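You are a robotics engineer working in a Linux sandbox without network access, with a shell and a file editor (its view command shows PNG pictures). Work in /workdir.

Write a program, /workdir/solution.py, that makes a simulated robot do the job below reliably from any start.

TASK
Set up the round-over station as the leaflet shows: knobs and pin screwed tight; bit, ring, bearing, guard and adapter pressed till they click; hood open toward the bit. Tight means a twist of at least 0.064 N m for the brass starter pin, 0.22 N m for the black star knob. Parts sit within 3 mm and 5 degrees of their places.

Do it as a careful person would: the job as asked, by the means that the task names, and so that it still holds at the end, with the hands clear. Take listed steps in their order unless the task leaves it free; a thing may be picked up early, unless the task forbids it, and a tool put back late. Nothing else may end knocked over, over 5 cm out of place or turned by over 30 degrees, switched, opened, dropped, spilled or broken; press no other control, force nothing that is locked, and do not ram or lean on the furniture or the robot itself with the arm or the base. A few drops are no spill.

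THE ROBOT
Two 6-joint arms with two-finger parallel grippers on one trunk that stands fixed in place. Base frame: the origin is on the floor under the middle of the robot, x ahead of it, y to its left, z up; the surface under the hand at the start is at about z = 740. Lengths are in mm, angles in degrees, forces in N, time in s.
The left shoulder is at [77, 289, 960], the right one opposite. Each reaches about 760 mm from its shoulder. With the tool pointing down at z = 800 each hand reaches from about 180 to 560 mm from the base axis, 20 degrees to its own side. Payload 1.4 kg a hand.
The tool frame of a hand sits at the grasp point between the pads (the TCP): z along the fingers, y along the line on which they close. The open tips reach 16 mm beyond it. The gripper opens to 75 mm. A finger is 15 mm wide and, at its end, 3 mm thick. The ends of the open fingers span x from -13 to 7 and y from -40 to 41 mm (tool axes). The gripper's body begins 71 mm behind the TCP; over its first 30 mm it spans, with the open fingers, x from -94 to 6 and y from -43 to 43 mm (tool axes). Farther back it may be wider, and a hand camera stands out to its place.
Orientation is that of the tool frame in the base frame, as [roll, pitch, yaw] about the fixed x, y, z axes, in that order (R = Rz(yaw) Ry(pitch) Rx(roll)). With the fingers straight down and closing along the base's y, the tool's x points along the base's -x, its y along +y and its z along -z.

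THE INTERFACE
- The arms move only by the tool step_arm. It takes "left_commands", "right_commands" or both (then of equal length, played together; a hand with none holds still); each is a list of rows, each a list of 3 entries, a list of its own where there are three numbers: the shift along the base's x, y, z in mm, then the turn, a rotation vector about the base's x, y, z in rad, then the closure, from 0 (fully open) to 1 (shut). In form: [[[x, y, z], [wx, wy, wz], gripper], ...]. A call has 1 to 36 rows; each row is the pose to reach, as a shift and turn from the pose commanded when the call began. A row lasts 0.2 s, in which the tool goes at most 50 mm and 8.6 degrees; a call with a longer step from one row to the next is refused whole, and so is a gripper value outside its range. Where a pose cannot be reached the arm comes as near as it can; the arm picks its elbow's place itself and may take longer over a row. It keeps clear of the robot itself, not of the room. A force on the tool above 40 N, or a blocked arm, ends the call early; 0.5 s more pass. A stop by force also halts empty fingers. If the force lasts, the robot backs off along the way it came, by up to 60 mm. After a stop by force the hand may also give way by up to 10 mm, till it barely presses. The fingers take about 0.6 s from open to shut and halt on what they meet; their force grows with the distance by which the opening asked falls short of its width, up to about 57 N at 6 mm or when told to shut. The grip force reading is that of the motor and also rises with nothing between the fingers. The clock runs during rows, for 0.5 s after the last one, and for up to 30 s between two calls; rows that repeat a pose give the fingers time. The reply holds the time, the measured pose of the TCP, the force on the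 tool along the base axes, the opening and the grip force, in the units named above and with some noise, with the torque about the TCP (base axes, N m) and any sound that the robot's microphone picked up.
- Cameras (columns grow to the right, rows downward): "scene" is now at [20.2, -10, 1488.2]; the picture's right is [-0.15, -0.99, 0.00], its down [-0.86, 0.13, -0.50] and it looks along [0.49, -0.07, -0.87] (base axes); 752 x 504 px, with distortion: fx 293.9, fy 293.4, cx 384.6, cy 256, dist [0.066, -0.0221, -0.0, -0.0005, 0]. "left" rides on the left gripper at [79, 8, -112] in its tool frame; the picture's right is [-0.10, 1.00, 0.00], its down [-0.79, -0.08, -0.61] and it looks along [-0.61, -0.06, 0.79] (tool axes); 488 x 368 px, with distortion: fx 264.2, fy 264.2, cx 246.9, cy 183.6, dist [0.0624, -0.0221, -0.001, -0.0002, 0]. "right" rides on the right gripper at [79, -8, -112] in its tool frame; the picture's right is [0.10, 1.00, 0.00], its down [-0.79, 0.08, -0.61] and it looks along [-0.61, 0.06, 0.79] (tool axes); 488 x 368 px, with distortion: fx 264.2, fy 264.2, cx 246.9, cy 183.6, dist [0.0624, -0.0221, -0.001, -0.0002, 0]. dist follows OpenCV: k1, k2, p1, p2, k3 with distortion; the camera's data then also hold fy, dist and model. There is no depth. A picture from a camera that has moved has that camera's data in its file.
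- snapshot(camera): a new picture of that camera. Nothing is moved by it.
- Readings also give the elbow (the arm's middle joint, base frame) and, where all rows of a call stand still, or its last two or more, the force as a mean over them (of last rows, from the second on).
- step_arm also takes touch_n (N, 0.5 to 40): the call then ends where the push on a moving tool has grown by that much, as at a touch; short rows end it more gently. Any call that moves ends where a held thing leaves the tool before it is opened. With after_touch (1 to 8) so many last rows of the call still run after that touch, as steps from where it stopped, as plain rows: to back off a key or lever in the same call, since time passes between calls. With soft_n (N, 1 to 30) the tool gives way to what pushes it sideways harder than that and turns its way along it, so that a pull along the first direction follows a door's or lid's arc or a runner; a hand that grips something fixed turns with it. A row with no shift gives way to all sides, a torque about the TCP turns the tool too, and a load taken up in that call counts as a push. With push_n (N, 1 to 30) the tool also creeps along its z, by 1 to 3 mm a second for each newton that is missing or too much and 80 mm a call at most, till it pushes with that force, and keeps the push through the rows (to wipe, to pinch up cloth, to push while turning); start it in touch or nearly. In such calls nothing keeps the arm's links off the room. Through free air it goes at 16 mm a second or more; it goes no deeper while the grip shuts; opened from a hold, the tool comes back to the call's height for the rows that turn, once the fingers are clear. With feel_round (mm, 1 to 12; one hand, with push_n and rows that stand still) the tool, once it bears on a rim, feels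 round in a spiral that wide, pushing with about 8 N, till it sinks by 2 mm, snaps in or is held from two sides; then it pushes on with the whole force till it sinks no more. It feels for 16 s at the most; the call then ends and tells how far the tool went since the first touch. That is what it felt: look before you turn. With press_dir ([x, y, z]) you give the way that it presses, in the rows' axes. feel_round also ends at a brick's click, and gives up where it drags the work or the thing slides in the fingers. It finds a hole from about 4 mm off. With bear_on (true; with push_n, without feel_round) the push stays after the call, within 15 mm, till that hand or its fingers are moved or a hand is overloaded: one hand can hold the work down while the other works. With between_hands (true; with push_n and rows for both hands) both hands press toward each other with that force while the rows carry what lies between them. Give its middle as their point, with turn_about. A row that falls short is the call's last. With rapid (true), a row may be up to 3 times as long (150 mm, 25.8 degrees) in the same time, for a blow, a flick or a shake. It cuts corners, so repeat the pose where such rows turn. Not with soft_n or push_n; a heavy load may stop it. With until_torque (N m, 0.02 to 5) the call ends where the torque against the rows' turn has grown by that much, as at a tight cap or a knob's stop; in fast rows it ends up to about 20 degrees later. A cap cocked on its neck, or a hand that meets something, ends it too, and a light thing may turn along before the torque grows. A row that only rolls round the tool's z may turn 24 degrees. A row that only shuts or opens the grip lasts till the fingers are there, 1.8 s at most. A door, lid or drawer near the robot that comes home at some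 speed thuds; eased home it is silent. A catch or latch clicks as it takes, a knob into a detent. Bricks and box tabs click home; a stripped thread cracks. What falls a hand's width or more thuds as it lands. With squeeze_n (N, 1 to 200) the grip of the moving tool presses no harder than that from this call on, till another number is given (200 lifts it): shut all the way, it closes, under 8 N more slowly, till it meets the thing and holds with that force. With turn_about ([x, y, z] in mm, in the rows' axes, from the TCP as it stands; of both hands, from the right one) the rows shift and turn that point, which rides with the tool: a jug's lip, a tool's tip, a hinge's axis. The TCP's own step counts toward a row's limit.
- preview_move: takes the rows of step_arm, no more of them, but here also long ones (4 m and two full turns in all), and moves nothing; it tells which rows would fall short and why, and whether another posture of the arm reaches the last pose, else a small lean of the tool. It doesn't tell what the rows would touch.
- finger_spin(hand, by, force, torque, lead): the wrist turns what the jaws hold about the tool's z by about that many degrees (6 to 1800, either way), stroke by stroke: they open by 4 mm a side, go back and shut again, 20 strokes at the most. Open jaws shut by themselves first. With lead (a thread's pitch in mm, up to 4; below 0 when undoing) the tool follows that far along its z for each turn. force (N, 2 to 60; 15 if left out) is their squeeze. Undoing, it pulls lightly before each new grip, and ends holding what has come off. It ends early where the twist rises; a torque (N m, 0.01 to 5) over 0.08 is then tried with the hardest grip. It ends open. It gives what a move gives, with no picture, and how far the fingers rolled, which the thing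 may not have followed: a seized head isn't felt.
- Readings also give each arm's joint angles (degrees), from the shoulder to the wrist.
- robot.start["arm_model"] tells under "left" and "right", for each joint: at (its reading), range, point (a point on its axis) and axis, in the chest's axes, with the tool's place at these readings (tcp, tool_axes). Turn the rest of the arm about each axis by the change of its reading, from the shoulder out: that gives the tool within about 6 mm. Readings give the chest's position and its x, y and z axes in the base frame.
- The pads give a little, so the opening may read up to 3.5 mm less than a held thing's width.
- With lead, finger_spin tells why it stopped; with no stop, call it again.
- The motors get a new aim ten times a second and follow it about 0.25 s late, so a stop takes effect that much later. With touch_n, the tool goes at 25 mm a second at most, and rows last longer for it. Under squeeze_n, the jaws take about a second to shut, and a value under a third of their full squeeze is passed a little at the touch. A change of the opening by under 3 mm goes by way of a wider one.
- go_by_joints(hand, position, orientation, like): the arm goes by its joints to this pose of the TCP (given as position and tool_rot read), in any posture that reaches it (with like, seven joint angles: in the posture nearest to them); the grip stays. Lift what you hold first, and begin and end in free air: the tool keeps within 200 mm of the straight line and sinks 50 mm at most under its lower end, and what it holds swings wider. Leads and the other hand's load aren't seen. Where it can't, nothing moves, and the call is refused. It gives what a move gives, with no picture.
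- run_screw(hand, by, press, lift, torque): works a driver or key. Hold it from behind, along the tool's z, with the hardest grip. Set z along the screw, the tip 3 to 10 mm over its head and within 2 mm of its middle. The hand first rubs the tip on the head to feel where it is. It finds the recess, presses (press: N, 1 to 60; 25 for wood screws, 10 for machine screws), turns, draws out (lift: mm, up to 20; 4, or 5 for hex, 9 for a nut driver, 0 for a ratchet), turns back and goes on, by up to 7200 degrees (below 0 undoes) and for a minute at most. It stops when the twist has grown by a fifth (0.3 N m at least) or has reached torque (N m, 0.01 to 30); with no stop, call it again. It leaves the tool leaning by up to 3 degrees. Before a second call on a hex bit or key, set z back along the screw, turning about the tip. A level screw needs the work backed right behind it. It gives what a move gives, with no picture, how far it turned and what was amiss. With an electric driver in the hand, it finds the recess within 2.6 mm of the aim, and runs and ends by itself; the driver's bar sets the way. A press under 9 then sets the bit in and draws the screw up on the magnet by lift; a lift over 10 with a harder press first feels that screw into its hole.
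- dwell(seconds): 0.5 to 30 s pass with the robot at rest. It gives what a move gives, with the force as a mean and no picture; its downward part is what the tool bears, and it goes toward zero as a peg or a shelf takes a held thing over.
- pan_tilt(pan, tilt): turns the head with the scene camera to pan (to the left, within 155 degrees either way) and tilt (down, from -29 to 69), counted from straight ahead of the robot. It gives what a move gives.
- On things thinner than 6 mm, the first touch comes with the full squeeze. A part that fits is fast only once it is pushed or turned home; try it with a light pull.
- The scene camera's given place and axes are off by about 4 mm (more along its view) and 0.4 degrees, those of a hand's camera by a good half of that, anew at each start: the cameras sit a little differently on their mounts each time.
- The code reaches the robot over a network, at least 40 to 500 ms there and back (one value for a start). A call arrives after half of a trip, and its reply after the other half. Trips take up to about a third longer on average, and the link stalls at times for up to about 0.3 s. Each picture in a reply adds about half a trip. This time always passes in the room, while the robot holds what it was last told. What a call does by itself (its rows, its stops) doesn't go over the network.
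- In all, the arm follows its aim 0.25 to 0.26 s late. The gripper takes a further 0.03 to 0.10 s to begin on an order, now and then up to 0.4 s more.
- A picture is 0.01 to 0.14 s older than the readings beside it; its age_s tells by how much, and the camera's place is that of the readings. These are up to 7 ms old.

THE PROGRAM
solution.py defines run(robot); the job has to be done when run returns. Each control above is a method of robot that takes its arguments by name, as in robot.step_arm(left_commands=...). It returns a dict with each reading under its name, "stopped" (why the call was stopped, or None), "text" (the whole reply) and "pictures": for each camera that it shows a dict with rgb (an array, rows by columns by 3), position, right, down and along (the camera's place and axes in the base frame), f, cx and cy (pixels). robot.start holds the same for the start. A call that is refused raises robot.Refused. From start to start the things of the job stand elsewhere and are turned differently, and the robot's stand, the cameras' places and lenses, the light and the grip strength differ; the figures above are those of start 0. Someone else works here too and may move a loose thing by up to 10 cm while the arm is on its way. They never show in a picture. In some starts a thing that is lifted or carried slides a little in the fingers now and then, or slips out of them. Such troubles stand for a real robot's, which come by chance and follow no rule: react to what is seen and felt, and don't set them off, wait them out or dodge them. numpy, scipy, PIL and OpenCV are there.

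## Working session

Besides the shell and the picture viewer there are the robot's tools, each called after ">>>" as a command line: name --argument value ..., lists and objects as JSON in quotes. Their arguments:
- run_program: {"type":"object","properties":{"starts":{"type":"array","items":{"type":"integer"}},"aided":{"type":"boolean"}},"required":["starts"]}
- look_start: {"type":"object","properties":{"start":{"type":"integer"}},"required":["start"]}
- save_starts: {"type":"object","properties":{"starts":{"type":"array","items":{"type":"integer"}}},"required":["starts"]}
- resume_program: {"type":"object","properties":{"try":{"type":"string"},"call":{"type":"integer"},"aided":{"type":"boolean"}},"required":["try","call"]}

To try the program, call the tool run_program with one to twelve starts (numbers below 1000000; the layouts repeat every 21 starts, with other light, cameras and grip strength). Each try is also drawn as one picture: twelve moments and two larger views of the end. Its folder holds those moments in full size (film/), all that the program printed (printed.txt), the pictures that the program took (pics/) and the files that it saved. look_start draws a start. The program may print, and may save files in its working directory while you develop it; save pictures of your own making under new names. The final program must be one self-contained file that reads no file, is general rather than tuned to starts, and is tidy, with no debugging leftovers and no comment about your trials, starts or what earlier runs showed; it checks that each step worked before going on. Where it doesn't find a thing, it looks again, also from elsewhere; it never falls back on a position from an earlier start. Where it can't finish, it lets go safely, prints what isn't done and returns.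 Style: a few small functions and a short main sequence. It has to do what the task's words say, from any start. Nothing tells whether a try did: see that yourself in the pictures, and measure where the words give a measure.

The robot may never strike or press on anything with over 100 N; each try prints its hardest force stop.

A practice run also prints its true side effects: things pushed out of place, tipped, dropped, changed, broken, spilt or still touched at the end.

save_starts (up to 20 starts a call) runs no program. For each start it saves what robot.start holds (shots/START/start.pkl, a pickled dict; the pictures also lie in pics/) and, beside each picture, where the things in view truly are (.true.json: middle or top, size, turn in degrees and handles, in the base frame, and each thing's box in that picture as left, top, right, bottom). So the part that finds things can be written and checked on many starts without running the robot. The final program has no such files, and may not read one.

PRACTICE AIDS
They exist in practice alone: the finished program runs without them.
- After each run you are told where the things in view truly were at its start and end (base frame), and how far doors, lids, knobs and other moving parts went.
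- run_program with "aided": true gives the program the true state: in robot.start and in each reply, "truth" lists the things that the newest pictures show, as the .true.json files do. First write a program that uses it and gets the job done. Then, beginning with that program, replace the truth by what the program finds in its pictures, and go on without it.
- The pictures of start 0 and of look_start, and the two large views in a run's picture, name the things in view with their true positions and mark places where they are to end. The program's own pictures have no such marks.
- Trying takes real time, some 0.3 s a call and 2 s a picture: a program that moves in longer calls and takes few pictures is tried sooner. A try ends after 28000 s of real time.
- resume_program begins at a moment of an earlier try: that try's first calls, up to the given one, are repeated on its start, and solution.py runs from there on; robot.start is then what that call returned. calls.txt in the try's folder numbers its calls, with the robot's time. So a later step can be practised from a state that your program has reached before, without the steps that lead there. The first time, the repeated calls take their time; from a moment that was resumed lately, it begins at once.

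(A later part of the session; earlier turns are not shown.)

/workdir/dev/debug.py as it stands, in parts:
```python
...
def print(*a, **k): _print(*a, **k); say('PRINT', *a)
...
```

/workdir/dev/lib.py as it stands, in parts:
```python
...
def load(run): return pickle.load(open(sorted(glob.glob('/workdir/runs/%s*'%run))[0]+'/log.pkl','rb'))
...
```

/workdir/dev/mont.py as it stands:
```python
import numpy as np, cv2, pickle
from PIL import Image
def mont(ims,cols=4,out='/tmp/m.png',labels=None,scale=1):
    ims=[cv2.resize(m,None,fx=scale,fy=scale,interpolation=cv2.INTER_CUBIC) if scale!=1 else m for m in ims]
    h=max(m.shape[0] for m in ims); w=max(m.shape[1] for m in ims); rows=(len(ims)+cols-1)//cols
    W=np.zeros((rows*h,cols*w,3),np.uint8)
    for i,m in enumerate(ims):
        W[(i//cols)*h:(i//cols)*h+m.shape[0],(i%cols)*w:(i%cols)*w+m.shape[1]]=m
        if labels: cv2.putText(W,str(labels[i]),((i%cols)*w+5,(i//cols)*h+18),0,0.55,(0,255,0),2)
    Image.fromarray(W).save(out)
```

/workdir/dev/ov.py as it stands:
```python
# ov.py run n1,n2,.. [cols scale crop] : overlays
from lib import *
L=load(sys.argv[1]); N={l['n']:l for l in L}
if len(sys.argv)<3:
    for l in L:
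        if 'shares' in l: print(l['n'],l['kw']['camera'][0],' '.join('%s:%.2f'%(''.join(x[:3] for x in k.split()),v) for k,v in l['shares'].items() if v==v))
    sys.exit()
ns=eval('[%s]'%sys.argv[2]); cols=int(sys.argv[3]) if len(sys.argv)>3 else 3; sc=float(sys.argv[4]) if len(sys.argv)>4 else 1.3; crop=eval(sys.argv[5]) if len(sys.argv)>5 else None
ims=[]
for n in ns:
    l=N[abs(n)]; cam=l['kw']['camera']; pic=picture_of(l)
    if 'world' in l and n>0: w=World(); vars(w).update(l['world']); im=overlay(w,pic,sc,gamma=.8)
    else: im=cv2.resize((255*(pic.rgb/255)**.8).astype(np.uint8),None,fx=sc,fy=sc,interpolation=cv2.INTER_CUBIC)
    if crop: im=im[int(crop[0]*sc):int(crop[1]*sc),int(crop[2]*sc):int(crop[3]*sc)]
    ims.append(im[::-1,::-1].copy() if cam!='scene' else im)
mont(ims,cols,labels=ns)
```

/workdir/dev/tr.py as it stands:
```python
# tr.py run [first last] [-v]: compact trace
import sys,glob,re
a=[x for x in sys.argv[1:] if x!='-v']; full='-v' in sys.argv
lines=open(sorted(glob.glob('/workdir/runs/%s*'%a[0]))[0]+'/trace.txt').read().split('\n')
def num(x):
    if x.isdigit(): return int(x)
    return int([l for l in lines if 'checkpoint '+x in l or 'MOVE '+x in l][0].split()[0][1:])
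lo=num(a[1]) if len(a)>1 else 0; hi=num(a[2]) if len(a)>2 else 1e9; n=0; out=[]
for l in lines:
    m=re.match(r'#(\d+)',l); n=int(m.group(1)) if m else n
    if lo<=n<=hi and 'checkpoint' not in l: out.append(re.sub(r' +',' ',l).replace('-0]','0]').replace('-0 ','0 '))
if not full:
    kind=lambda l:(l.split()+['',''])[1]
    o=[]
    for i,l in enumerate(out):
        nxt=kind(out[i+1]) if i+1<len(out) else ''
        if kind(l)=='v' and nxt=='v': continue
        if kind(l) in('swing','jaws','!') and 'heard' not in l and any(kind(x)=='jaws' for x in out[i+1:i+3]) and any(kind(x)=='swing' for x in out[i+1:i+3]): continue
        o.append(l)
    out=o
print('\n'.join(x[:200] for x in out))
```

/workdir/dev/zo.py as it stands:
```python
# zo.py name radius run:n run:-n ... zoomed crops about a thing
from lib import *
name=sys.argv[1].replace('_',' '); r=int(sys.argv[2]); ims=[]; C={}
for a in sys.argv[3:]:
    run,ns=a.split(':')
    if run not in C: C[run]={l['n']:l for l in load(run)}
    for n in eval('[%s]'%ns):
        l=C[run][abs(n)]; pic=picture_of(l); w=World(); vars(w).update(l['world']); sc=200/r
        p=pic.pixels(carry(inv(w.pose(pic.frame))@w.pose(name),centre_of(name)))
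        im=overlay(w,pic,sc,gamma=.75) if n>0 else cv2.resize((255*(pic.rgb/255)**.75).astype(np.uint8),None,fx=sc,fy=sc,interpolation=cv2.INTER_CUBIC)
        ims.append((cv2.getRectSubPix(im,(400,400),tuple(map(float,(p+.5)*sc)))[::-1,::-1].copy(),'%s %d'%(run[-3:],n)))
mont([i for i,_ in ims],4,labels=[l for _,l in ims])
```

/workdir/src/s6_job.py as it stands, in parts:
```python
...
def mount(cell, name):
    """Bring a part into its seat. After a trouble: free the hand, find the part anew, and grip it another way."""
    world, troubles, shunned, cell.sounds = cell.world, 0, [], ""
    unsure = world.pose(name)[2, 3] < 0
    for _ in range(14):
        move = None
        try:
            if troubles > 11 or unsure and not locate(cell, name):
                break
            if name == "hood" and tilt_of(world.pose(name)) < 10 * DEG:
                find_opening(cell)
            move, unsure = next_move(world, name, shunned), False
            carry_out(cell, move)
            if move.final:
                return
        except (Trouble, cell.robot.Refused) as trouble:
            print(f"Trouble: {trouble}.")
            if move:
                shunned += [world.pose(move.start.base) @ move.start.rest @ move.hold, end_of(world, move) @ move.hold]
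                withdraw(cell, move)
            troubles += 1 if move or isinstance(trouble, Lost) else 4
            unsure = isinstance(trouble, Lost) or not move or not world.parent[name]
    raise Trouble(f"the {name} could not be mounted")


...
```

```bash
cd /workdir/dev; cat oor.py; python3 - <<'E'
from lib import *
L=load('026_start134'); N={l['n']:l for l in L}
for n in list(range(429,439)):
    r=N[n]['reply']
    if 'time' in r: print(n,r['right_position'],r['right_tool_rot'],r['right_joint angles'],r['left_position'],len(list(N[n]['kw'].values())[0]),list(N[n]['kw'].values())[0][-1])
print(N[432]['reply']['text'])
E
grep -h -E "out of reach|would meet|hand o " ../runs/02[3456]*/trace.txt | sed 's/[0-9.]\+/N/g' | sort | uniq -c | sort -rn | head -20
```

```text
from lib import *
import re
for run in sorted(glob.glob('/workdir/runs/%s*'%sys.argv[1])):
    L=pickle.load(open(run+'/log.pkl','rb'))
    for i,l in enumerate(L):
        r=l['reply']
        for k in r:
            if 'out of reach' in k and r[k]:
                h=k.split()[0]; rows=l['kw'][h+'_commands']
                m=re.findall(r'row (\d+): ([^;]*); short by ([\d.]+) mm and ([\d.]+)',str(r[k]))
                q=q_of(r,h)/DEG; T=tool_of(r,h); qi=joints_for(h,T)/DEG
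                print(run[-3:],l['n'],h[0],len(rows),m[0][0],m[0][1][:22],m[0][2],'read',q.round().astype(int),'ik',qi.round().astype(int),T[:3,3].round())
429 [236.9, -336.2, 851.3] [-177.8, -37.5, 128.5] [-27.5, 31.1, 0.0, 114.8, 69.8, 77.7, 19.3] [260.0, 445.0, 1000.5] 9 [[0.0, 0.0, 40.0], [0.0, 0.0, 0.0], 0.5466666666666666]
430 [248.2, -324.6, 896.0] [179.7, -9.8, -178.9] [-5.3, 4.6, 0.0, 122.0, 63.2, 90.8, -6.3] [260.0, 445.0, 1000.5] 24 [[12.339487676154022, 10.836885786220591, 41.594394746385774], [-0.17970938392291108, -0.478341487199338, 0.8832091666351959], 0]
432 [229.4, -330.3, 851.5] [-178.9, 3.7, -177.4] [-7.2, -8.5, 0.0, 142.5, 42.2, 90.5, -9.7] [259.9, 445.0, 1000.5] 13 [[-27.111349234798098, -1.0265667507719627, -54.92146027104559], [-0.0020649896911117747, -0.26372524797356267, 0.0005002473651703726], 0]
433 [248.6, -324.3, 894.5] [179.0, -9.9, -179.3] [-5.8, 5.0, 0.0, 122.0, 63.0, 90.1, -6.4] [259.9, 445.0, 1000.5] 13 [[22.50304991884954, 2.904761707836826, 44.436988791483714], [0.020114337931786457, 0.23460743452170718, -0.02385721122826073], 0]
435 [229.7, -326.7, 855.6] [-179.9, 2.6, -179.1] [-7.1, -7.7, 0.0, 140.9, 44.2, 89.7, -8.0] [259.9, 444.9, 1000.5] 13 [[-29.667952134557964, 2.041845703926242, -54.979778354960786], [-0.0026948286257257002, -0.26212485572223326, -0.0024143638745863063], 0]
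436 [245.8, -321.9, 895.9] [178.4, -10.3, -179.1] [-5.6, 4.7, 0.0, 122.1, 63.6, 89.6, -6.4] [259.9, 445.0, 1000.5] 12 [[21.166773382022484, 0.1196489932610234, 40.397592579170464], [0.006085006761472923, 0.2148629864418576, 0.006726492137190101], 0]
438 [232.3, -327.7, 849.6] [-179.5, 4.0, -178.4] [-7.1, -7.8, 0.0, 142.3, 41.4, 89.9, -8.7] [259.9, 445.0, 1000.6] 13 [[-23.478115936483817, -3.895475635238597, -54.995054890310485], [-0.023532859076914176, -0.2728864501497378, 0.004507745927075121], 0]
time: 1285.8
left_position: [259.9, 445.0, 1000.5]
left_tool_rot: [178.0, 0.2, 178.8]
left_wrist_force: [-0.4, -0.3, -0.1]
left_wrist_torque: [-0.01, 0.0, 0.01]
left_opening: 29.6
left_finger_force: 0.1
left_joint angles: [-29.7, 1.4, 0.0, 98.5, 78.9, 91.6, -30.9]
left_elbow: [81.9, 315.3, 1224.8]
right_position: [229.4, -330.3, 851.5]
right_tool_rot: [-178.9, 3.7, -177.4]
right_wrist_force: [5.0, -2.1, 2.3]
right_wrist_torque: [0.21, 0.77, 0.23]
right_opening: 74.8
right_finger_force: 0.0
right_joint angles: [-7.2, -8.5, 0.0, 142.5, 42.2, 90.5, -9.7]
right_elbow: [40.4, -298.7, 1218.4]
right hand out of reach, approached as far as the arm can: row 7 (row 7: the arm would meet the robot's body; short by 9.0 mm and 2.0 degrees)
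right joints allow a turn about the tool's z of: [0.0, -120.0]
chest position: [-0.1, 0.1, 960.0]
chest axes: [[1.0, 0.0, 0.0], [0.0, 1.0, 0.0], [0.0, 0.0, 1.0]]
head pan, tilt: [0.0, 60.0]
     11 #N     ! right hand o row N (row N: joint N at its end (N is at the shoulder); short by N mm and N degrees)
      6 #N PRINT Trouble: the right hand stopped on its way: out of reachN
      3 #N     ! right hand o row N (row N: the arm would meet the robot's body; short by N mm and N degrees)
      3 #N     ! right hand o row N (row N: the arm can't take that pose from this posture; short by N mm and N degrees)
      1 #N PRINT Trouble: the left hand stopped on its way: out of reachN
```

```bash
cd /workdir/dev; python3 oor.py 026; grep -H -B2 "on its way" ../runs/026*/trace.txt | grep -v start134 | cut -c9-210
```

```text
131 571 l 9 7 the arm can't take tha 7.0 read [ 53  61  21  72 119  45] ik [ 53  61  21  72 119  45] [ 441. -114.  958.]
132 225 r 9 7 joint 4 at its end (1  6.0 read [-5 56 36 88 91 20] ik [-5 56 36 88 91 20] [ 502. -328.  915.]
134 432 r 13 7 the arm would meet the 9.0 read [ -7  -8 142  42  90 -10] ik [ -7  -8 142  42  90 -10] [ 229. -330.  852.]
134 435 r 13 6 the arm would meet the 8.0 read [ -7  -8 141  44  90  -8] ik [ -7  -8 141  44  90  -8] [ 230. -327.  856.]
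134 438 r 13 7 the arm would meet the 8.0 read [ -7  -8 142  41  90  -9] ik [ -7  -8 142  41  90  -9] [ 232. -328.  850.]
140 678 r 9 6 joint 4 at its end (1  7.0 read [30 51 27 88 96 32] ik [30 51 27 88 97 32] [467. -56. 991.]
```

```bash
cd /workdir/dev; python3 oor.py 02[345] | cut -c1-150;  grep -H "PRINT" ../runs/026*/trace.txt | sed 's/..\/runs\/026_start//; s/\/trace.txt:/ /; s/PRINT //; s/Trouble: //' | awk '{k=$1; $1=""; a[k]=a[k] " |" $0} END{for(k in a) print k, a[k]}' | sed 's/the //g; s/ brings [a-z ]* to its place//g; s/could not be mounted//g' | sort | cut -c1-700
```

```text
108 269 r 36 14 joint 4 at its end (1  4.0 read [-12   7 101  76  92 -11] ik [-12   7 101  76  92 -11] [ 298. -366.  966.]
108 270 r 27 1 joint 4 at its end (1  6.0 read [-12   7 101  76  92 -11] ik [-12   7 101  76  92 -11] [ 297. -365.  966.]
108 276 r 9 3 joint 4 at its end (1  5.0 read [-12   6 102  87  92 -11] ik [-12   7 102  87  92 -11] [ 248. -353.  982.]
108 291 r 36 14 joint 4 at its end (1  17.0 read [-12   7 102  75  90  -9] ik [-12   7 102  75  90  -9] [ 295. -358.  964.]
108 292 r 33 1 joint 4 at its end (1  6.0 read [-12   6 102  76  90  -9] ik [-12   6 102  76  90  -9] [ 294. -358.  966.]
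108 296 r 9 2 joint 4 at its end (1  5.0 read [-12   6 103  87  90  -9] ik [-12   6 103  87  90  -9] [ 246. -346.  983.]
113 108 r 11 9 the arm can't take tha 5.0 read [63 76 15 69 90 -1] ik [63 77 14 70 90 -1] [317. 196. 833.]
113 111 r 6 2 the arm can't take tha 3.0 read [63 76 15 71 90 -1] ik [63 75 17 70 90 -1] [313. 193. 835.]
113 252 r 11 9 joint 4 at its end (1  6.0 read [-11  70  38  86  92  -9] ik [-11  70  38  86  92  -9] [ 474. -392.  811.]
113 253 r 11 7 joint 4 at its end (1  6.0 read [-12  62  45  85  91  -9] ik [-12  62  45  85  91  -9] [ 460. -397.  843.]
113 536 r 34 29 the arm can't take tha 7.0 read [30 70 16 82 97 28] ik [30 70 16 82 97 28] [508. -37. 883.]
115 105 l 14 8 the arm can't take tha 3.0 read [51 75 18 78 90  3] ik [51 75 17 78 89  3] [ 388. -104.  835.]
122 883 r 14 8 joint 4 at its end (1  2.0 read [ 20  70  22  77  89 109] ik [ 20  70  22  77  89 109] [583. -59. 869.]
123 328 l 9 2 the arm can't take tha 6.0 read [ 50  77  15  82  85 -26] ik [ 50  77  14  83  85 -26] [391. -89. 828.]
138 206 l 20 14 joint 4 at its end (1  9.0 read [32 72 19 87 93 32] ik [32 73 19 87 93 32] [466.  32. 850.]
138 207 l 14 10 joint 4 at its end (1  6.0 read [33 74 17 85 93 23] ik [33 73 18 85 93 23] [470.  22. 846.]
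129  | #383 test drop of right knob. | #668 test drop of right featherboard. | #674 no grip. | #678 no grip. | #682 no grip. | #682 GAVE UP right featherboard  | #740 guard does not sit fast in its place. | #755 The station is set up.
130  | #72 test drop of bearing. | #91 fingers missed bearing. | #266 bearing does not go in. | #297 fingers met something beside bearing. | #477 bearing does not go in. | #536 bearing does not sit fast in its place. | #555 bearing does not sit fast in its place. | #572 bearing does not sit fast in its place. | #590 bearing does not sit fast in its place. | #606 bearing does not sit fast in its place. | #621 bearing does not sit fast in its place. | #640 bearing does not sit fast in its place. | #642 GAVE UP bearing  | #1071 test drop of adapter. | #1176 no grip. | #1186 no grip. | #1194 no grip. | #1194 GAVE UP adapter  | #1285 The station is set up.
131  | #241 test drop of fence. | #486 hood is not where it should be. | #569 test drop of right featherboard. | #579 no grip. | #583 no grip. | #587 no grip. | #587 GAVE UP right featherboard  | #645 The station is set up.
132  | #15 test drop of bit. | #223 test drop of fence. | #229 no grip. | #233 no grip. | #237 no grip. | #237 GAVE UP fence  | #240 left knob is not where it should be. | #254 fingers met something beside left knob. | #264 fingers met something beside left knob. | #274 fingers met something beside left knob. | #420 left knob does not sit fast in its place. | #561 The station is set up.
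133  | #99 test drop of bearing. | #292 test drop of left knob. | #722 The station is set up.
134  | #95 test drop of pin. | #110 fingers met something beside pin. | #122 fingers met something beside pin. | #134 fingers met something beside pin. | #190 pin is not where it should be. | #370 fence slid in fingers. | #403 fence slid in fingers. | #432 right hand stopped on its way: out of reach. | #435 right hand stopped on its way: out of reach. | #438 right hand stopped on its way: out of reach. | #438 GAVE UP fence  | #640 The station is set up.
135  | #91 bearing slipped out of fingers. | #300 test drop of left knob. | #795 test drop of left featherboard. | #892 left featherboard does not go in. | #916 no grip. | #920 no grip. | #924 no grip. | #924 GAVE UP left featherboard  | #948 The station is set up.
136  | #15 test drop of bit. | #675 test drop of left featherboard. | #683 no grip. | #687 no grip. | #691 no grip. | #691 GAVE UP left featherboard  | #693 guard is not where it should be. | #728 The station is set up.
137  | #508 test drop of hood. | #612 test drop of adapter. | #726 The station is set up.
139  | #113 bearing does not sit fast in its place. | #526 test drop of hood. | #549 hood slid in fingers. | #634 adapter is not where it should be. | #682 test drop of right featherboard. | #856 GAVE UP right featherboard  | #920 The station is set up.
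140  | #47 fingers met something beside ring. | #191 ring does not go in. | #676 test drop of hood. | #696 fingers met something beside hood. | #808 test drop of left featherboard. | #814 no grip. | #818 no grip. | #822 no grip. | #822 GAVE UP left featherboard  | #824 guard is not where it should be. | #865 The station is set up.
142  | #316 ring does not go in. | #714 test drop of right knob. | #852 test drop of hood. | #1038 The station is set up.
```

```bash
cd /workdir/dev; python3 tr.py 026_start142 ring bearing | cut -c1-150 | head -75
```

```text
#139 look plate 0.89 bit 0.82 (485.8 -76.7 747.1 y-2.5 t0.5) <490 -80 771 y-1 t0>
#139 MOVE ring left (472.8 232.8 785.6 y-34.3 t30.0) > plate True (480.3 -72.1 793.0 y-38.0 t30.0)
#141 look plate 0.77 holder 0.85 ring 0.70 (480.8 228.7 765.9 y-22.6 t0.0) <480 227 769 y-22 t0> <337 189 767 y-22 t0>
#144 v [0.9 -2.0 23.0|-0.5 -0.4 -0.3] [-1 0 1]
#145 look plate 0.89 holder 0.84 ring 0.68 (481.2 228.9 765.8 y-22.6 t0.0) <480 227 769 y-22 t0> <337 189 767 y-22 t0>
#147 v [0.3 -0.1 -0.0|-0.1 0.3 -0.3] [0 0 1]
#148 jaws 54.0 [-1 0 3]
#150 look plate 0.89 ring 0.83 (485.8 228.6 804.7 y-22.7 t1.2) <483 227 809 y-22 t1> <337 189 767 y-22 t0>
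#150 insert
#152 look plate 0.91 ring 0.86 (479.0 -86.9 821.8 y-27.3 t2.6) <481 -90 826 y-27 t2> <337 189 767 y-22 t0>
#155 v [-3.2 1.6 15.6|0.7 0.6 0.2] [0 0 1]
#156 look plate 0.82 ring 0.72 (482.5 -75.9 789.0 y-25.0 t1.0) <484 -80 792 y-24 t1> <337 189 767 y-22 t0>
#164 v [0.4 0.5 5.9|-0.1 -0.3 0.0] [-2 0 9]
#165 look plate 0.87 ring 0.67 (488.0 -76.0 779.6 y-25.0 t0.3) <490 -79 783 y-24 t0> <337 189 767 y-22 t0>
#168 v [-1.2 0.5 14.4|0.4 0.1 0.3] [1 -1 -1]
#169 look plate 0.87 ring 0.67 (486.1 -75.1 786.6 y-24.5 t0.8) <488 -78 790 y-24 t1> <337 189 767 y-22 t0>
#177 v [1.5 -2.7 3.7|-0.5 -0.4 -0.5] [-3 3 8]
#178 look plate 0.90 ring 0.76 (488.9 -79.0 779.6 y-25.5 t0.8) <491 -82 783 y-25 t0> <337 189 767 y-22 t0>
#181 v [-0.0 1.8 16.5|0.2 -0.1 0.4] [-1 1 -1]
#182 look plate 0.86 ring 0.70 (487.2 -73.9 788.1 y-24.7 t0.6) <489 -77 791 y-24 t1> <337 189 767 y-22 t0>
#194 v [0.5 -1.6 4.2|-0.5 -0.2 -0.1] [-2 2 10]
#195 look plate 0.91 ring 0.74 (487.9 -78.2 779.5 y-25.1 t0.7) <490 -81 783 y-25 t0> <337 189 767 y-22 t0>
#198 v [-3.1 2.6 13.6|0.6 0.7 0.1] [2 -2 0]
#199 look plate 0.88 ring 0.68 (484.5 -72.7 784.5 y-24.8 t1.2) <487 -76 788 y-24 t2> <337 189 767 y-22 t0>
#207 v [1.7 -1.1 3.7|-0.4 -0.7 0.1] [-4 3 8]
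#208 look plate 0.91 ring 0.72 (488.7 -78.3 779.7 y-25.0 t0.9) <491 -81 783 y-25 t1> <337 189 767 y-22 t0>
#211 look plate 0.81 ring 0.67 (487.0 -76.5 787.4 y-24.9 t0.3) <489 -80 791 y-25 t1> <337 189 767 y-22 t0>
#219 v [-0.5 0.8 4.6|0.3 -0.3 0.2] [-2 1 10]
#220 look plate 0.92 ring 0.70 (487.7 -75.2 780.0 y-24.7 t0.6) <490 -78 783 y-24 t1> <337 189 767 y-22 t0>
#224 v [1.8 0.0 16.5|0.3 -0.3 0.4] [-2 2 0]
#225 look plate 0.81 ring 0.73 (488.6 -76.4 789.6 y-24.8 t0.5) <491 -80 793 y-24 t1> <337 189 767 y-22 t0>
#232 v [-0.4 -1.3 5.3|-0.3 -0.1 -0.0] [-1 1 9]
#233 look plate 0.89 ring 0.73 (486.8 -78.0 779.3 y-25.1 t0.3) <489 -81 783 y-25 t0> <337 189 767 y-22 t0>
#236 v [-0.5 -0.2 14.6|-0.1 0.3 0.0] [1 -2 -1]
#237 look plate 0.87 ring 0.65 (485.5 -76.7 785.9 y-25.1 t0.6) <488 -80 789 y-25 t1> <337 189 767 y-22 t0>
#245 v [-0.6 -1.9 3.9|-0.4 -0.3 -0.2] [-1 2 10]
#246 look plate 0.93 ring 0.71 (487.1 -77.2 779.6 y-25.1 t0.5) <489 -80 783 y-25 t0> <337 189 767 y-22 t0>
#249 look plate 0.85 ring 0.69 (485.7 -75.8 788.8 y-25.1 t0.4) <488 -79 792 y-25 t1> <337 189 767 y-22 t0>
#260 v [-0.1 -1.5 4.2|-0.3 -0.4 -0.1] [-2 2 12]
#261 look plate 0.91 ring 0.71 (487.4 -77.1 779.5 y-25.1 t0.6) <490 -80 783 y-25 t0> <337 189 767 y-22 t0>
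#264 v [-2.3 0.7 16.7|-0.0 0.4 -0.1] [0 -1 0]
#265 look plate 0.85 ring 0.67 (484.9 -74.4 788.2 y-25.1 t0.7) <487 -78 792 y-25 t1> <337 189 767 y-22 t0>
#272 v [0.8 -1.6 3.9|-0.3 -0.2 -0.0] [-2 3 9]
#273 look plate 0.92 ring 0.76 (487.9 -77.8 779.6 y-25.1 t0.6) <490 -81 783 y-25 t0> <337 189 767 y-22 t0>
#277 v [-0.4 -0.5 17.2|-0.1 0.2 -0.1] [-1 1 0]
#278 look plate 0.78 ring 0.69 (486.5 -76.5 790.0 y-25.2 t0.4) <489 -80 793 y-25 t1> <337 189 767 y-22 t0>
#288 v [-0.2 -0.1 5.2|-0.1 0.1 -0.1] [-3 4 9]
#289 look plate 0.88 ring 0.62 (486.3 -76.3 779.2 y-25.2 t0.1) <488 -79 783 y-25 t0> <337 189 767 y-22 t0>
#292 v [0.4 -1.2 15.6|-0.1 0.1 -0.1] [0 0 -1]
#293 look plate 0.87 ring 0.66 (486.6 -76.9 786.9 y-25.2 t0.4) <489 -80 790 y-25 t1> <337 189 767 y-22 t0>
#300 v [0.9 -1.0 4.4|-0.4 -0.6 -0.0] [-1 1 9]
#301 look plate 0.91 ring 0.69 (487.1 -76.7 779.7 y-25.1 t0.8) <489 -80 783 y-25 t0> <337 189 767 y-22 t0>
#304 v [-0.9 0.2 16.9|0.1 0.0 -0.1] [-1 2 0]
#305 look plate 0.78 ring 0.72 (486.6 -75.7 790.1 y-25.1 t0.3) <489 -79 794 y-25 t1> <337 189 767 y-22 t0>
#313 v [0.6 0.4 5.3|-0.0 -0.3 0.1] [-2 3 12]
#314 look plate 0.88 ring 0.61 (486.5 -75.4 779.4 y-25.0 t0.3) <489 -79 783 y-25 t0> <337 189 767 y-22 t0>
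#316 PRINT Trouble: the ring does not go in.
#316 withdraw
#316 insert
#319 look plate 0.84 holder 0.85 ring 0.87 (485.9 238.8 809.5 y-20.7 t3.5) <484 237 813 y-21 t4> <337 189 767 y-22 t0>
#322 v [0.7 -1.4 23.5|-0.3 -0.5 -0.2] [0 0 0]
#323 look plate 0.87 holder 0.82 ring 0.80 (482.8 229.9 786.9 y-22.6 t0.2) <480 228 791 y-23 t1> <337 189 767 y-22 t0>
#331 v [1.9 -3.2 0.1|-0.5 -0.6 -0.4] [-3 2 10]
#332 look plate 0.80 holder 0.72 ring 0.66 (486.4 226.2 765.2 y-23.0 t0.4) <481 227 769 y-23 t0> <337 189 767 y-22 t0>
#333 ! stopped stopped in row 3 (left hand): the force on the tool changed by as much
#334 jaws 70.7 [-1 0 1]
#335 MOVE ring left (479.8 227.4 785.7 y-10.9 t30.7) > plate True (486.2 -71.2 793.2 y-61.1 t29.9)
#337 look plate 0.84 holder 0.76 ring 0.70 (484.3 225.2 765.7 y-22.9 t0.6) <482 227 769 y-22 t0> <338 189 767 y-22 t0>
#339 v [1.5 -1.1 22.0|-0.0 -0.4 -0.2] [0 0 1]
#340 look plate 0.76 holder 0.75 ring 0.76 (484.5 224.7 765.7 y-23.0 t0.6) <482 227 769 y-22 t0> <338 189 767 y-22 t0>
#342 v [-1.4 -0.3 0.2|0.1 -0.0 0.1] [0 0 1]
#343 jaws 53.9 [0 0 0]
#345 look plate 0.92 ring 0.91 (488.8 224.8 802.7 y-22.7 t1.0) <485 226 806 y-22 t0> <338 189 767 y-22 t0>
#345 insert
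#347 look plate 0.89 ring 0.83 (489.1 -75.6 811.2 y-72.0 t1.8) <489 -75 815 y-71 t2> <338 189 767 y-22 t0>
```

```bash
cd /workdir/dev; python3 tr.py 026_start140 ring bearing | cut -c1-150 | head -60
```

```text
#40 look plate 0.75 bit 0.91 (438.8 -29.8 747.5 y-25.1 t0.7) <440 -30 771 y-24 t0>
#40 MOVE ring left (548.3 289.4 785.7 y-0.5 t20.1) > plate True (434.5 -26.7 793.2 y-36.8 t20.0)
#42 look plate 0.97 holder 0.67 ring 0.67 (550.8 289.7 765.9 y-0.3 t0.1) <556 290 769 y0 t0> <438 202 767 y0 t0>
#45 v [2.8 0.2 23.2|0.1 -0.9 -0.0] [0 0 2]
#46 look plate nan holder 0.59 ring 0.73 (552.5 289.6 765.9 y-0.4 t0.1) <556 290 769 y0 t0> <438 202 767 y0 t0>
#47 v [-0.6 0.9 11.2|-0.2 -0.1 -0.2] [-3 2 13]
#47 PRINT Trouble: the fingers met something beside the ring.
#47 withdraw
#48 jaws 74.8 [0 0 0]
#49 MOVE ring left (547.9 291.7 785.6 y-24.5 t20.0) > plate True (435.6 -24.7 793.3 y-60.8 t20.0)
#51 look plate 0.87 holder 0.64 ring 0.70 (550.8 292.6 765.1 y-0.2 t1.2) <555 293 769 y0 t0> <438 202 767 y0 t0>
#53 v [-2.0 0.2 21.0|0.1 0.3 0.2] [-2 -1 0]
#54 look plate 0.75 holder 0.73 ring 0.71 (550.7 292.5 765.1 y-0.4 t1.1) <555 293 769 y0 t0> <438 202 767 y0 t0>
#56 v [0.3 -1.1 -0.6|-0.2 0.1 -0.1] [-2 0 0]
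#57 jaws 54.4 [-1 0 2]
#59 look plate 0.96 ring 0.92 (554.6 293.2 802.4 y-0.3 t0.6) <557 292 804 y0 t0> <438 202 767 y0 t0>
#59 insert
#62 look plate 0.86 ring 0.93 (435.9 -26.9 816.1 y-36.7 t0.4) <440 -28 820 y-36 t0> <438 202 767 y0 t0>
#63 v [0.1 0.3 16.7|-0.4 -0.4 -0.3] [0 0 0]
#64 look plate 0.85 ring 0.77 (436.0 -27.5 789.8 y-36.7 t0.5) <440 -28 794 y-36 t0> <438 202 767 y0 t0>
#71 v [-0.2 1.1 7.5|-0.0 -0.0 0.3] [0 -1 6]
#72 look plate 0.76 ring 0.85 (434.6 -27.5 781.0 y-36.3 t0.1) <438 -29 784 y-35 t0> <438 202 767 y0 t0>
#75 v [-0.1 0.3 15.8|-0.1 -0.0 0.1] [0 0 -1]
#76 look plate 0.88 ring 0.81 (434.8 -28.4 787.6 y-36.4 t0.2) <439 -29 791 y-35 t1> <438 202 767 y0 t0>
#81 v [-0.3 0.4 4.9|0.2 0.2 0.0] [-2 1 8]
#82 look plate 0.89 ring 0.84 (435.8 -28.7 780.7 y-36.4 t0.2) <440 -29 784 y-35 t1> <438 202 767 y0 t0>
#85 v [-1.9 1.9 15.5|0.5 0.5 0.1] [2 -1 -1]
#86 look plate 0.88 ring 0.82 (433.1 -26.0 786.9 y-36.4 t0.9) <437 -27 790 y-35 t1> <438 202 767 y0 t0>
#92 v [0.0 -0.1 5.4|-0.1 -0.1 -0.1] [-1 0 10]
#93 look plate 0.90 ring 0.83 (436.1 -28.0 780.6 y-36.5 t0.2) <440 -29 784 y-35 t0> <438 202 767 y0 t0>
#96 look plate 0.91 ring 0.79 (436.3 -28.0 788.6 y-36.5 t0.1) <440 -29 792 y-35 t0> <438 202 767 y0 t0>
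#102 v [-0.2 1.3 4.9|0.1 0.1 -0.1] [-1 1 8]
#103 look plate 0.93 ring 0.84 (435.2 -27.7 780.7 y-36.5 t0.2) <439 -29 784 y-35 t1> <438 202 767 y0 t0>
#107 v [-0.4 0.4 17.1|0.1 -0.1 -0.1] [0 0 0]
#108 look plate 0.87 ring 0.76 (435.1 -27.6 790.1 y-36.5 t0.2) <439 -29 793 y-35 t1> <438 202 767 y0 t0>
#111 v [0.5 0.9 7.1|0.1 0.0 0.0] [0 0 9]
#112 look plate 0.91 ring 0.84 (435.2 -27.9 780.7 y-36.4 t0.1) <439 -29 784 y-35 t0> <438 202 767 y0 t0>
#115 look plate 0.90 ring 0.84 (435.6 -28.2 785.5 y-36.3 t0.1) <440 -29 789 y-35 t1> <438 202 767 y0 t0>
#123 v [-1.2 0.6 4.9|0.2 0.3 0.0] [-1 1 12]
#124 look plate 0.93 ring 0.84 (435.1 -28.0 780.7 y-36.3 t0.2) <439 -29 784 y-35 t1> <438 202 767 y0 t0>
#127 look plate 0.92 ring 0.81 (434.7 -28.0 788.4 y-36.3 t0.4) <439 -29 792 y-35 t1> <438 202 767 y0 t0>
#133 v [0.8 0.3 5.4|-0.2 -0.2 0.1] [-1 0 8]
#134 look plate 0.87 ring 0.80 (436.1 -29.1 780.7 y-36.3 t0.3) <440 -30 784 y-35 t0> <438 202 767 y0 t0>
#137 v [-1.7 1.2 16.2|0.4 0.2 0.2] [1 -1 0]
#138 look plate 0.87 ring 0.82 (433.5 -26.7 789.0 y-36.2 t0.5) <438 -28 792 y-35 t1> <438 202 767 y0 t0>
#142 v [-0.5 1.0 6.5|0.2 0.0 0.0] [-1 0 10]
#143 look plate 0.87 ring 0.84 (434.6 -28.0 780.4 y-36.3 t0.2) <439 -29 784 y-35 t1> <438 202 767 y0 t0>
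#146 look plate 0.89 ring 0.79 (435.6 -28.7 788.1 y-36.2 t0.0) <440 -30 792 y-35 t1> <438 202 767 y0 t0>
#152 v [-0.2 -0.5 4.9|-0.0 -0.0 -0.0] [-1 1 11]
#153 look plate 0.86 ring 0.83 (435.7 -28.9 780.6 y-36.2 t0.1) <440 -30 784 y-35 t0> <438 202 767 y0 t0>
#156 v [-0.8 2.6 16.5|0.4 0.3 0.5] [0 0 0]
#157 look plate 0.90 ring 0.81 (433.2 -26.3 788.5 y-36.2 t0.5) <438 -27 792 y-35 t1> <438 202 767 y0 t0>
#162 v [0.1 0.7 5.4|-0.1 0.0 0.1] [-1 1 11]
#163 look plate 0.90 ring 0.83 (435.5 -28.6 780.6 y-36.2 t0.1) <440 -30 784 y-35 t0> <438 202 767 y0 t0>
#166 look plate 0.90 ring 0.82 (434.5 -27.9 787.8 y-36.2 t0.1) <439 -29 791 y-35 t1> <438 202 767 y0 t0>
#175 v [0.1 -0.5 4.7|-0.1 -0.1 -0.1] [-3 2 8]
#176 look plate 0.90 ring 0.83 (435.7 -29.1 780.7 y-36.4 t0.1) <440 -30 784 y-35 t0> <438 202 767 y0 t0>
#180 v [-0.1 0.2 17.3|0.1 0.1 0.1] [-2 1 1]
#181 look plate 0.84 ring 0.77 (434.7 -27.8 790.1 y-36.4 t0.3) <439 -29 793 y-35 t1> <438 202 767 y0 t0>
#188 v [1.3 -0.5 6.4|-0.3 -0.3 0.0] [-2 2 10]
```

```bash
cd /workdir/dev; cat ins.py; python3 ins.py "02[3456]" 2>&1 | cut -c1-200 | head -50
```

```text
# per insertion: last v line before a look, with est and true z
import re,glob,sys,collections
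D=collections.defaultdict(list)
for run in sorted(glob.glob('/workdir/runs/%s*'%sys.argv[1])):
    L=open(run+'/trace.txt').read().split('\n'); name=None; mode=''; k=0
    for i,l in enumerate(L):
        m=re.search(r'MOVE (.*?) (left|right) \(.*> (\w+) (True|False)',l)
        if m: name=m.group(1) if m.group(4)=='True' else None; mode=''; out=[]
        w=l.split()
        if len(w)==2: 
            if mode=='insert' and name: D[name.split()[-1]].append(run[-3:]+':'+' '.join(out)+('' if w[1]!='withdraw' else ' X')); out=[]
            if w[1]=='withdraw': name=None
            mode=w[1]
        if mode=='insert' and name and ' look ' in l and ' v ' in L[i-1]:
            v=re.findall(r'-?[\d.]+',L[i-1].split(' v ')[1]); 
            if float(v[2])<SEATS_ENTRY if 0 else float(v[2])<{'bit':25,'fence':18,'adapter':21}.get(name,12):
                e=re.search(name+r' [\d.nan]+ \(\S+ \S+ (\S+)',l); t=re.findall(r'<(\d+) (-?\d+) (\d+) y\S+ t(\d+)',l)
                t=[x for x in t if len(t)==1 or (int(x[1])>-50)==name.startswith('left') and int(x[1])<125][:1]
                out.append('%s/%s/%sN'%(e.group(1)[1:],t[0][2][1:] if t else '?',v[-1]))
for k in sys.argv[2].split(','): print(k,' | '.join(D[k]))
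Traceback (most recent call last):
  File "/workdir/dev/ins.py", line 20, in <module>
    for k in sys.argv[2].split(','): print(k,' | '.join(D[k]))
             ~~~~~~~~^^^
IndexError: list index out of range
```

```bash
cd /workdir/dev; python3 ins.py "02[3456]" ring,bearing | sed 's/ | /\n/g' | cut -c1-220; python3 zo.py ring 70 026_start140:-93,93,-153,153 026_start142:-246,246,-289,289
```

```text
ring 108:79.1/?/6N 79.2/?/8N 78.8/?/7N 77.8/?/7N
109:76.6/?/8N
111:76.3/80/9N
113:77.7/?/6N
114:77.4/?/8N
115:77.3/?/7N
116:77.5/?/5N
119:75.3/?/12N
120:77.9/81/6N
122:76.6/81/11N 76.8/81/7N
123:77.2/?/6N
124:76.2/?/10N
126:77.4/?/10N
127:76.2/80/6N
128:78.2/82/9N
138:78.8/?/9N 79.1/?/9N 79.0/?/12N 75.7/?/8N 78.0/?/13N
138:77.3/?/7N
129:78.9/?/6N 78.5/?/7N
130:77.2/?/8N
131:77.0/?/6N
132:78.5/82/8N
133:78.4/82/5N
134:78.3/?/8N
135:76.3/?/9N
136:78.1/?/8N
137:76.0/?/10N
139:78.5/?/7N 78.6/?/8N 78.5/?/8N
140:81.0/?/6N 80.7/?/8N 80.6/?/10N 80.7/?/8N 80.7/?/9N 80.7/?/12N 80.7/?/8N 80.4/?/10N 80.6/?/11N 80.6/?/11N 80.7/?/8N 80.4/?/10N X
140:78.1/?/7N
142:79.6/83/9N 79.6/83/8N 79.5/83/10N 79.7/83/8N 80.0/83/10N 79.3/83/9N 79.6/83/10N 79.5/83/12N 79.6/83/9N 79.2/83/9N 79.7/83/9N 79.4/83/12N X
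142:78.3/82/8N
bearing 108:89.7/93/0N
109:89.1/92/-0N
111:90.1/93/1N
113:87.4/92/-0N
114:89.7/94/-1N
115:89.2/94/0N
116:89.7/92/1N
119:89.4/92/1N
120:94.6/00/9N 89.4/94/1N
122:90.6/95/0N
123:89.3/94/-0N
124:89.2/93/0N
126:90.4/94/1N
127:90.1/95/0N
128:91.0/95/5N
138:90.5/02/0N
138: X
138:90.0/95/1N
129:89.0/93/1N
130: X
130:94.1/96/10N 97.7/00/8N 96.2/99/10N 95.9/98/11N 97.2/00/12N 96.1/99/9N 94.6/97/11N 95.7/99/11N X
130:96.2/00/6N 97.5/01/6N 98.9/03/7N 98.4/03/12N 98.4/03/11N 97.9/03/8N 98.8/03/10N 97.6/03/10N 97.5/02/9N 98.2/03/10N X
130:90.6/94/1N
131:88.8/93/1N
132:89.9/94/1N
133: X
133:89.4/93/1N
134:90.2/95/1N
135: X
135:90.2/95/0N
136:89.8/95/1N
137:89.0/93/0N
139:90.0/96/1N
140:89.8/94/0N
142:95.7/00/9N 89.9/94/-0N
```

View /tmp/m.png

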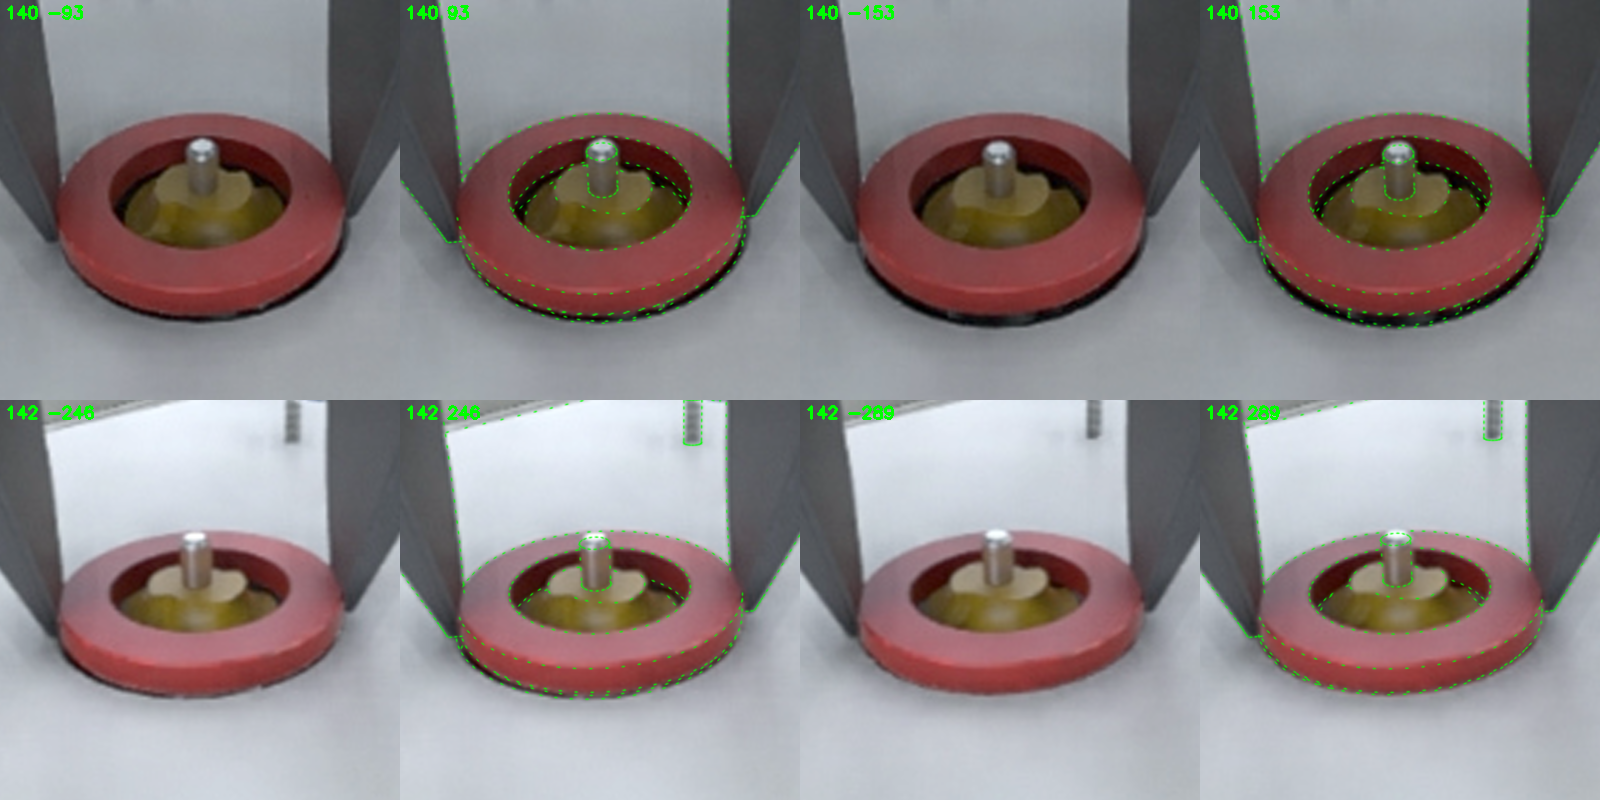

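```bash
cd /workdir/dev; python3 ov.py 026_start140 "42,46,51,54" 4 1.0; python3 - <<'E'
from lib import *
L=load('026_start140'); N={l['n']:l for l in L}
for n in list(range(41,58)):
    r=N[n]['reply']
    if 'time' in r: print(n,r['left_position'],r['left_tool_rot'],r['left_opening'],r['left_wrist_force'],r['left_wrist_torque'],np.round(list(N[n]['kw'].values())[0][-1][0],1), r['left_joint angles'])
E
```

```text
41 [552.8, 285.7, 836.8] [-178.0, 21.6, -178.7] 70.4 [3.0, -0.4, -0.4] [-0.02, 0.01, 0.05] [120.3 320.1  14.4] [1.1, 44.1, 0.0, 76.5, 37.7, 88.9, 2.3]
43 [553.3, 292.3, 836.9] [-178.4, 22.2, -179.2] 70.4 [2.7, 0.9, -0.3] [-0.01, 0.04, 0.01] [ 0.8  6.4 -0. ] [0.4, 43.7, 0.0, 77.3, 36.8, 88.9, 1.1]
44 [553.6, 292.6, 816.6] [-178.4, 22.7, -179.2] 70.4 [-0.7, -0.1, 1.4] [-0.05, 0.02, 0.02] [  0.2   0.3 -25.5] [0.4, 44.9, 0.0, 80.2, 32.2, 88.9, 1.1]
45 [556.1, 292.8, 812.1] [-178.6, 23.2, -179.3] 70.3 [-0.9, 1.1, 2.0] [-0.06, 0.03, 0.03] [-0.1  0.  -5.6] [0.4, 45.4, 0.0, 80.5, 30.9, 89.1, 1.1]
47 [552.1, 291.8, 798.9] [-178.2, 22.3, -179.4] 70.6 [-4.4, 2.5, 12.5] [-0.4, -0.01, -0.11] [ -2.8  -1.4 -18.2] [0.4, 46.5, 0.0, 81.5, 29.7, 88.6, 0.9]
48 [553.4, 292.2, 802.1] [-178.1, 22.3, -179.3] 74.8 [0.4, 0.6, 1.5] [0.01, 0.02, -0.01] [0. 0. 0.] [0.3, 46.5, 0.0, 80.8, 30.4, 88.5, 0.9]
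49 [551.5, 291.2, 826.2] [-178.3, 21.6, -179.4] 74.8 [-0.2, 0.7, -0.2] [0.02, -0.03, 0.02] [ 0.  0. 40.] [0.5, 44.6, 0.0, 78.2, 35.6, 88.7, 1.0]
50 [555.3, 292.9, 838.8] [-179.5, 22.6, 157.1] 70.5 [-1.8, 0.1, -0.1] [0.0, 0.0, 0.03] [ 2.2 -0.1  8.5] [-0.4, 44.7, 0.0, 75.1, 39.5, 80.8, -21.7]
52 [550.7, 297.2, 813.7] [-178.8, 23.0, 156.7] 70.5 [0.3, -0.3, 0.6] [0.0, -0.01, 0.02] [ -2.1   3.3 -28.5] [-1.2, 45.6, 0.0, 79.5, 34.2, 79.5, -22.9]
53 [550.7, 297.0, 808.7] [-178.7, 22.8, 156.7] 70.5 [-1.5, 0.2, 0.4] [-0.02, -0.01, -0.01] [ 1.3 -0.2 -3.9] [-1.2, 46.2, 0.0, 79.5, 33.8, 79.5, -22.9]
55 [553.3, 296.0, 793.1] [-178.6, 23.2, 156.3] 70.5 [0.7, -0.2, 0.8] [0.01, 0.04, -0.01] [  1.1  -0.  -15.8] [-1.2, 48.0, 0.0, 80.1, 31.2, 79.2, -23.2]
56 [552.6, 295.9, 787.1] [-178.6, 23.0, 156.2] 70.5 [-1.8, -0.8, 0.0] [0.04, 0.03, 0.0] [-0.6  0.6 -5.1] [-1.1, 48.6, 0.0, 80.5, 30.4, 79.2, -23.3]
57 [551.7, 295.3, 786.2] [-178.6, 23.0, 156.1] 54.4 [-1.0, -0.4, 0.9] [0.05, 0.04, 0.02] [0. 0. 0.] [-1.1, 48.5, 0.0, 80.8, 30.1, 79.2, -23.3]
```

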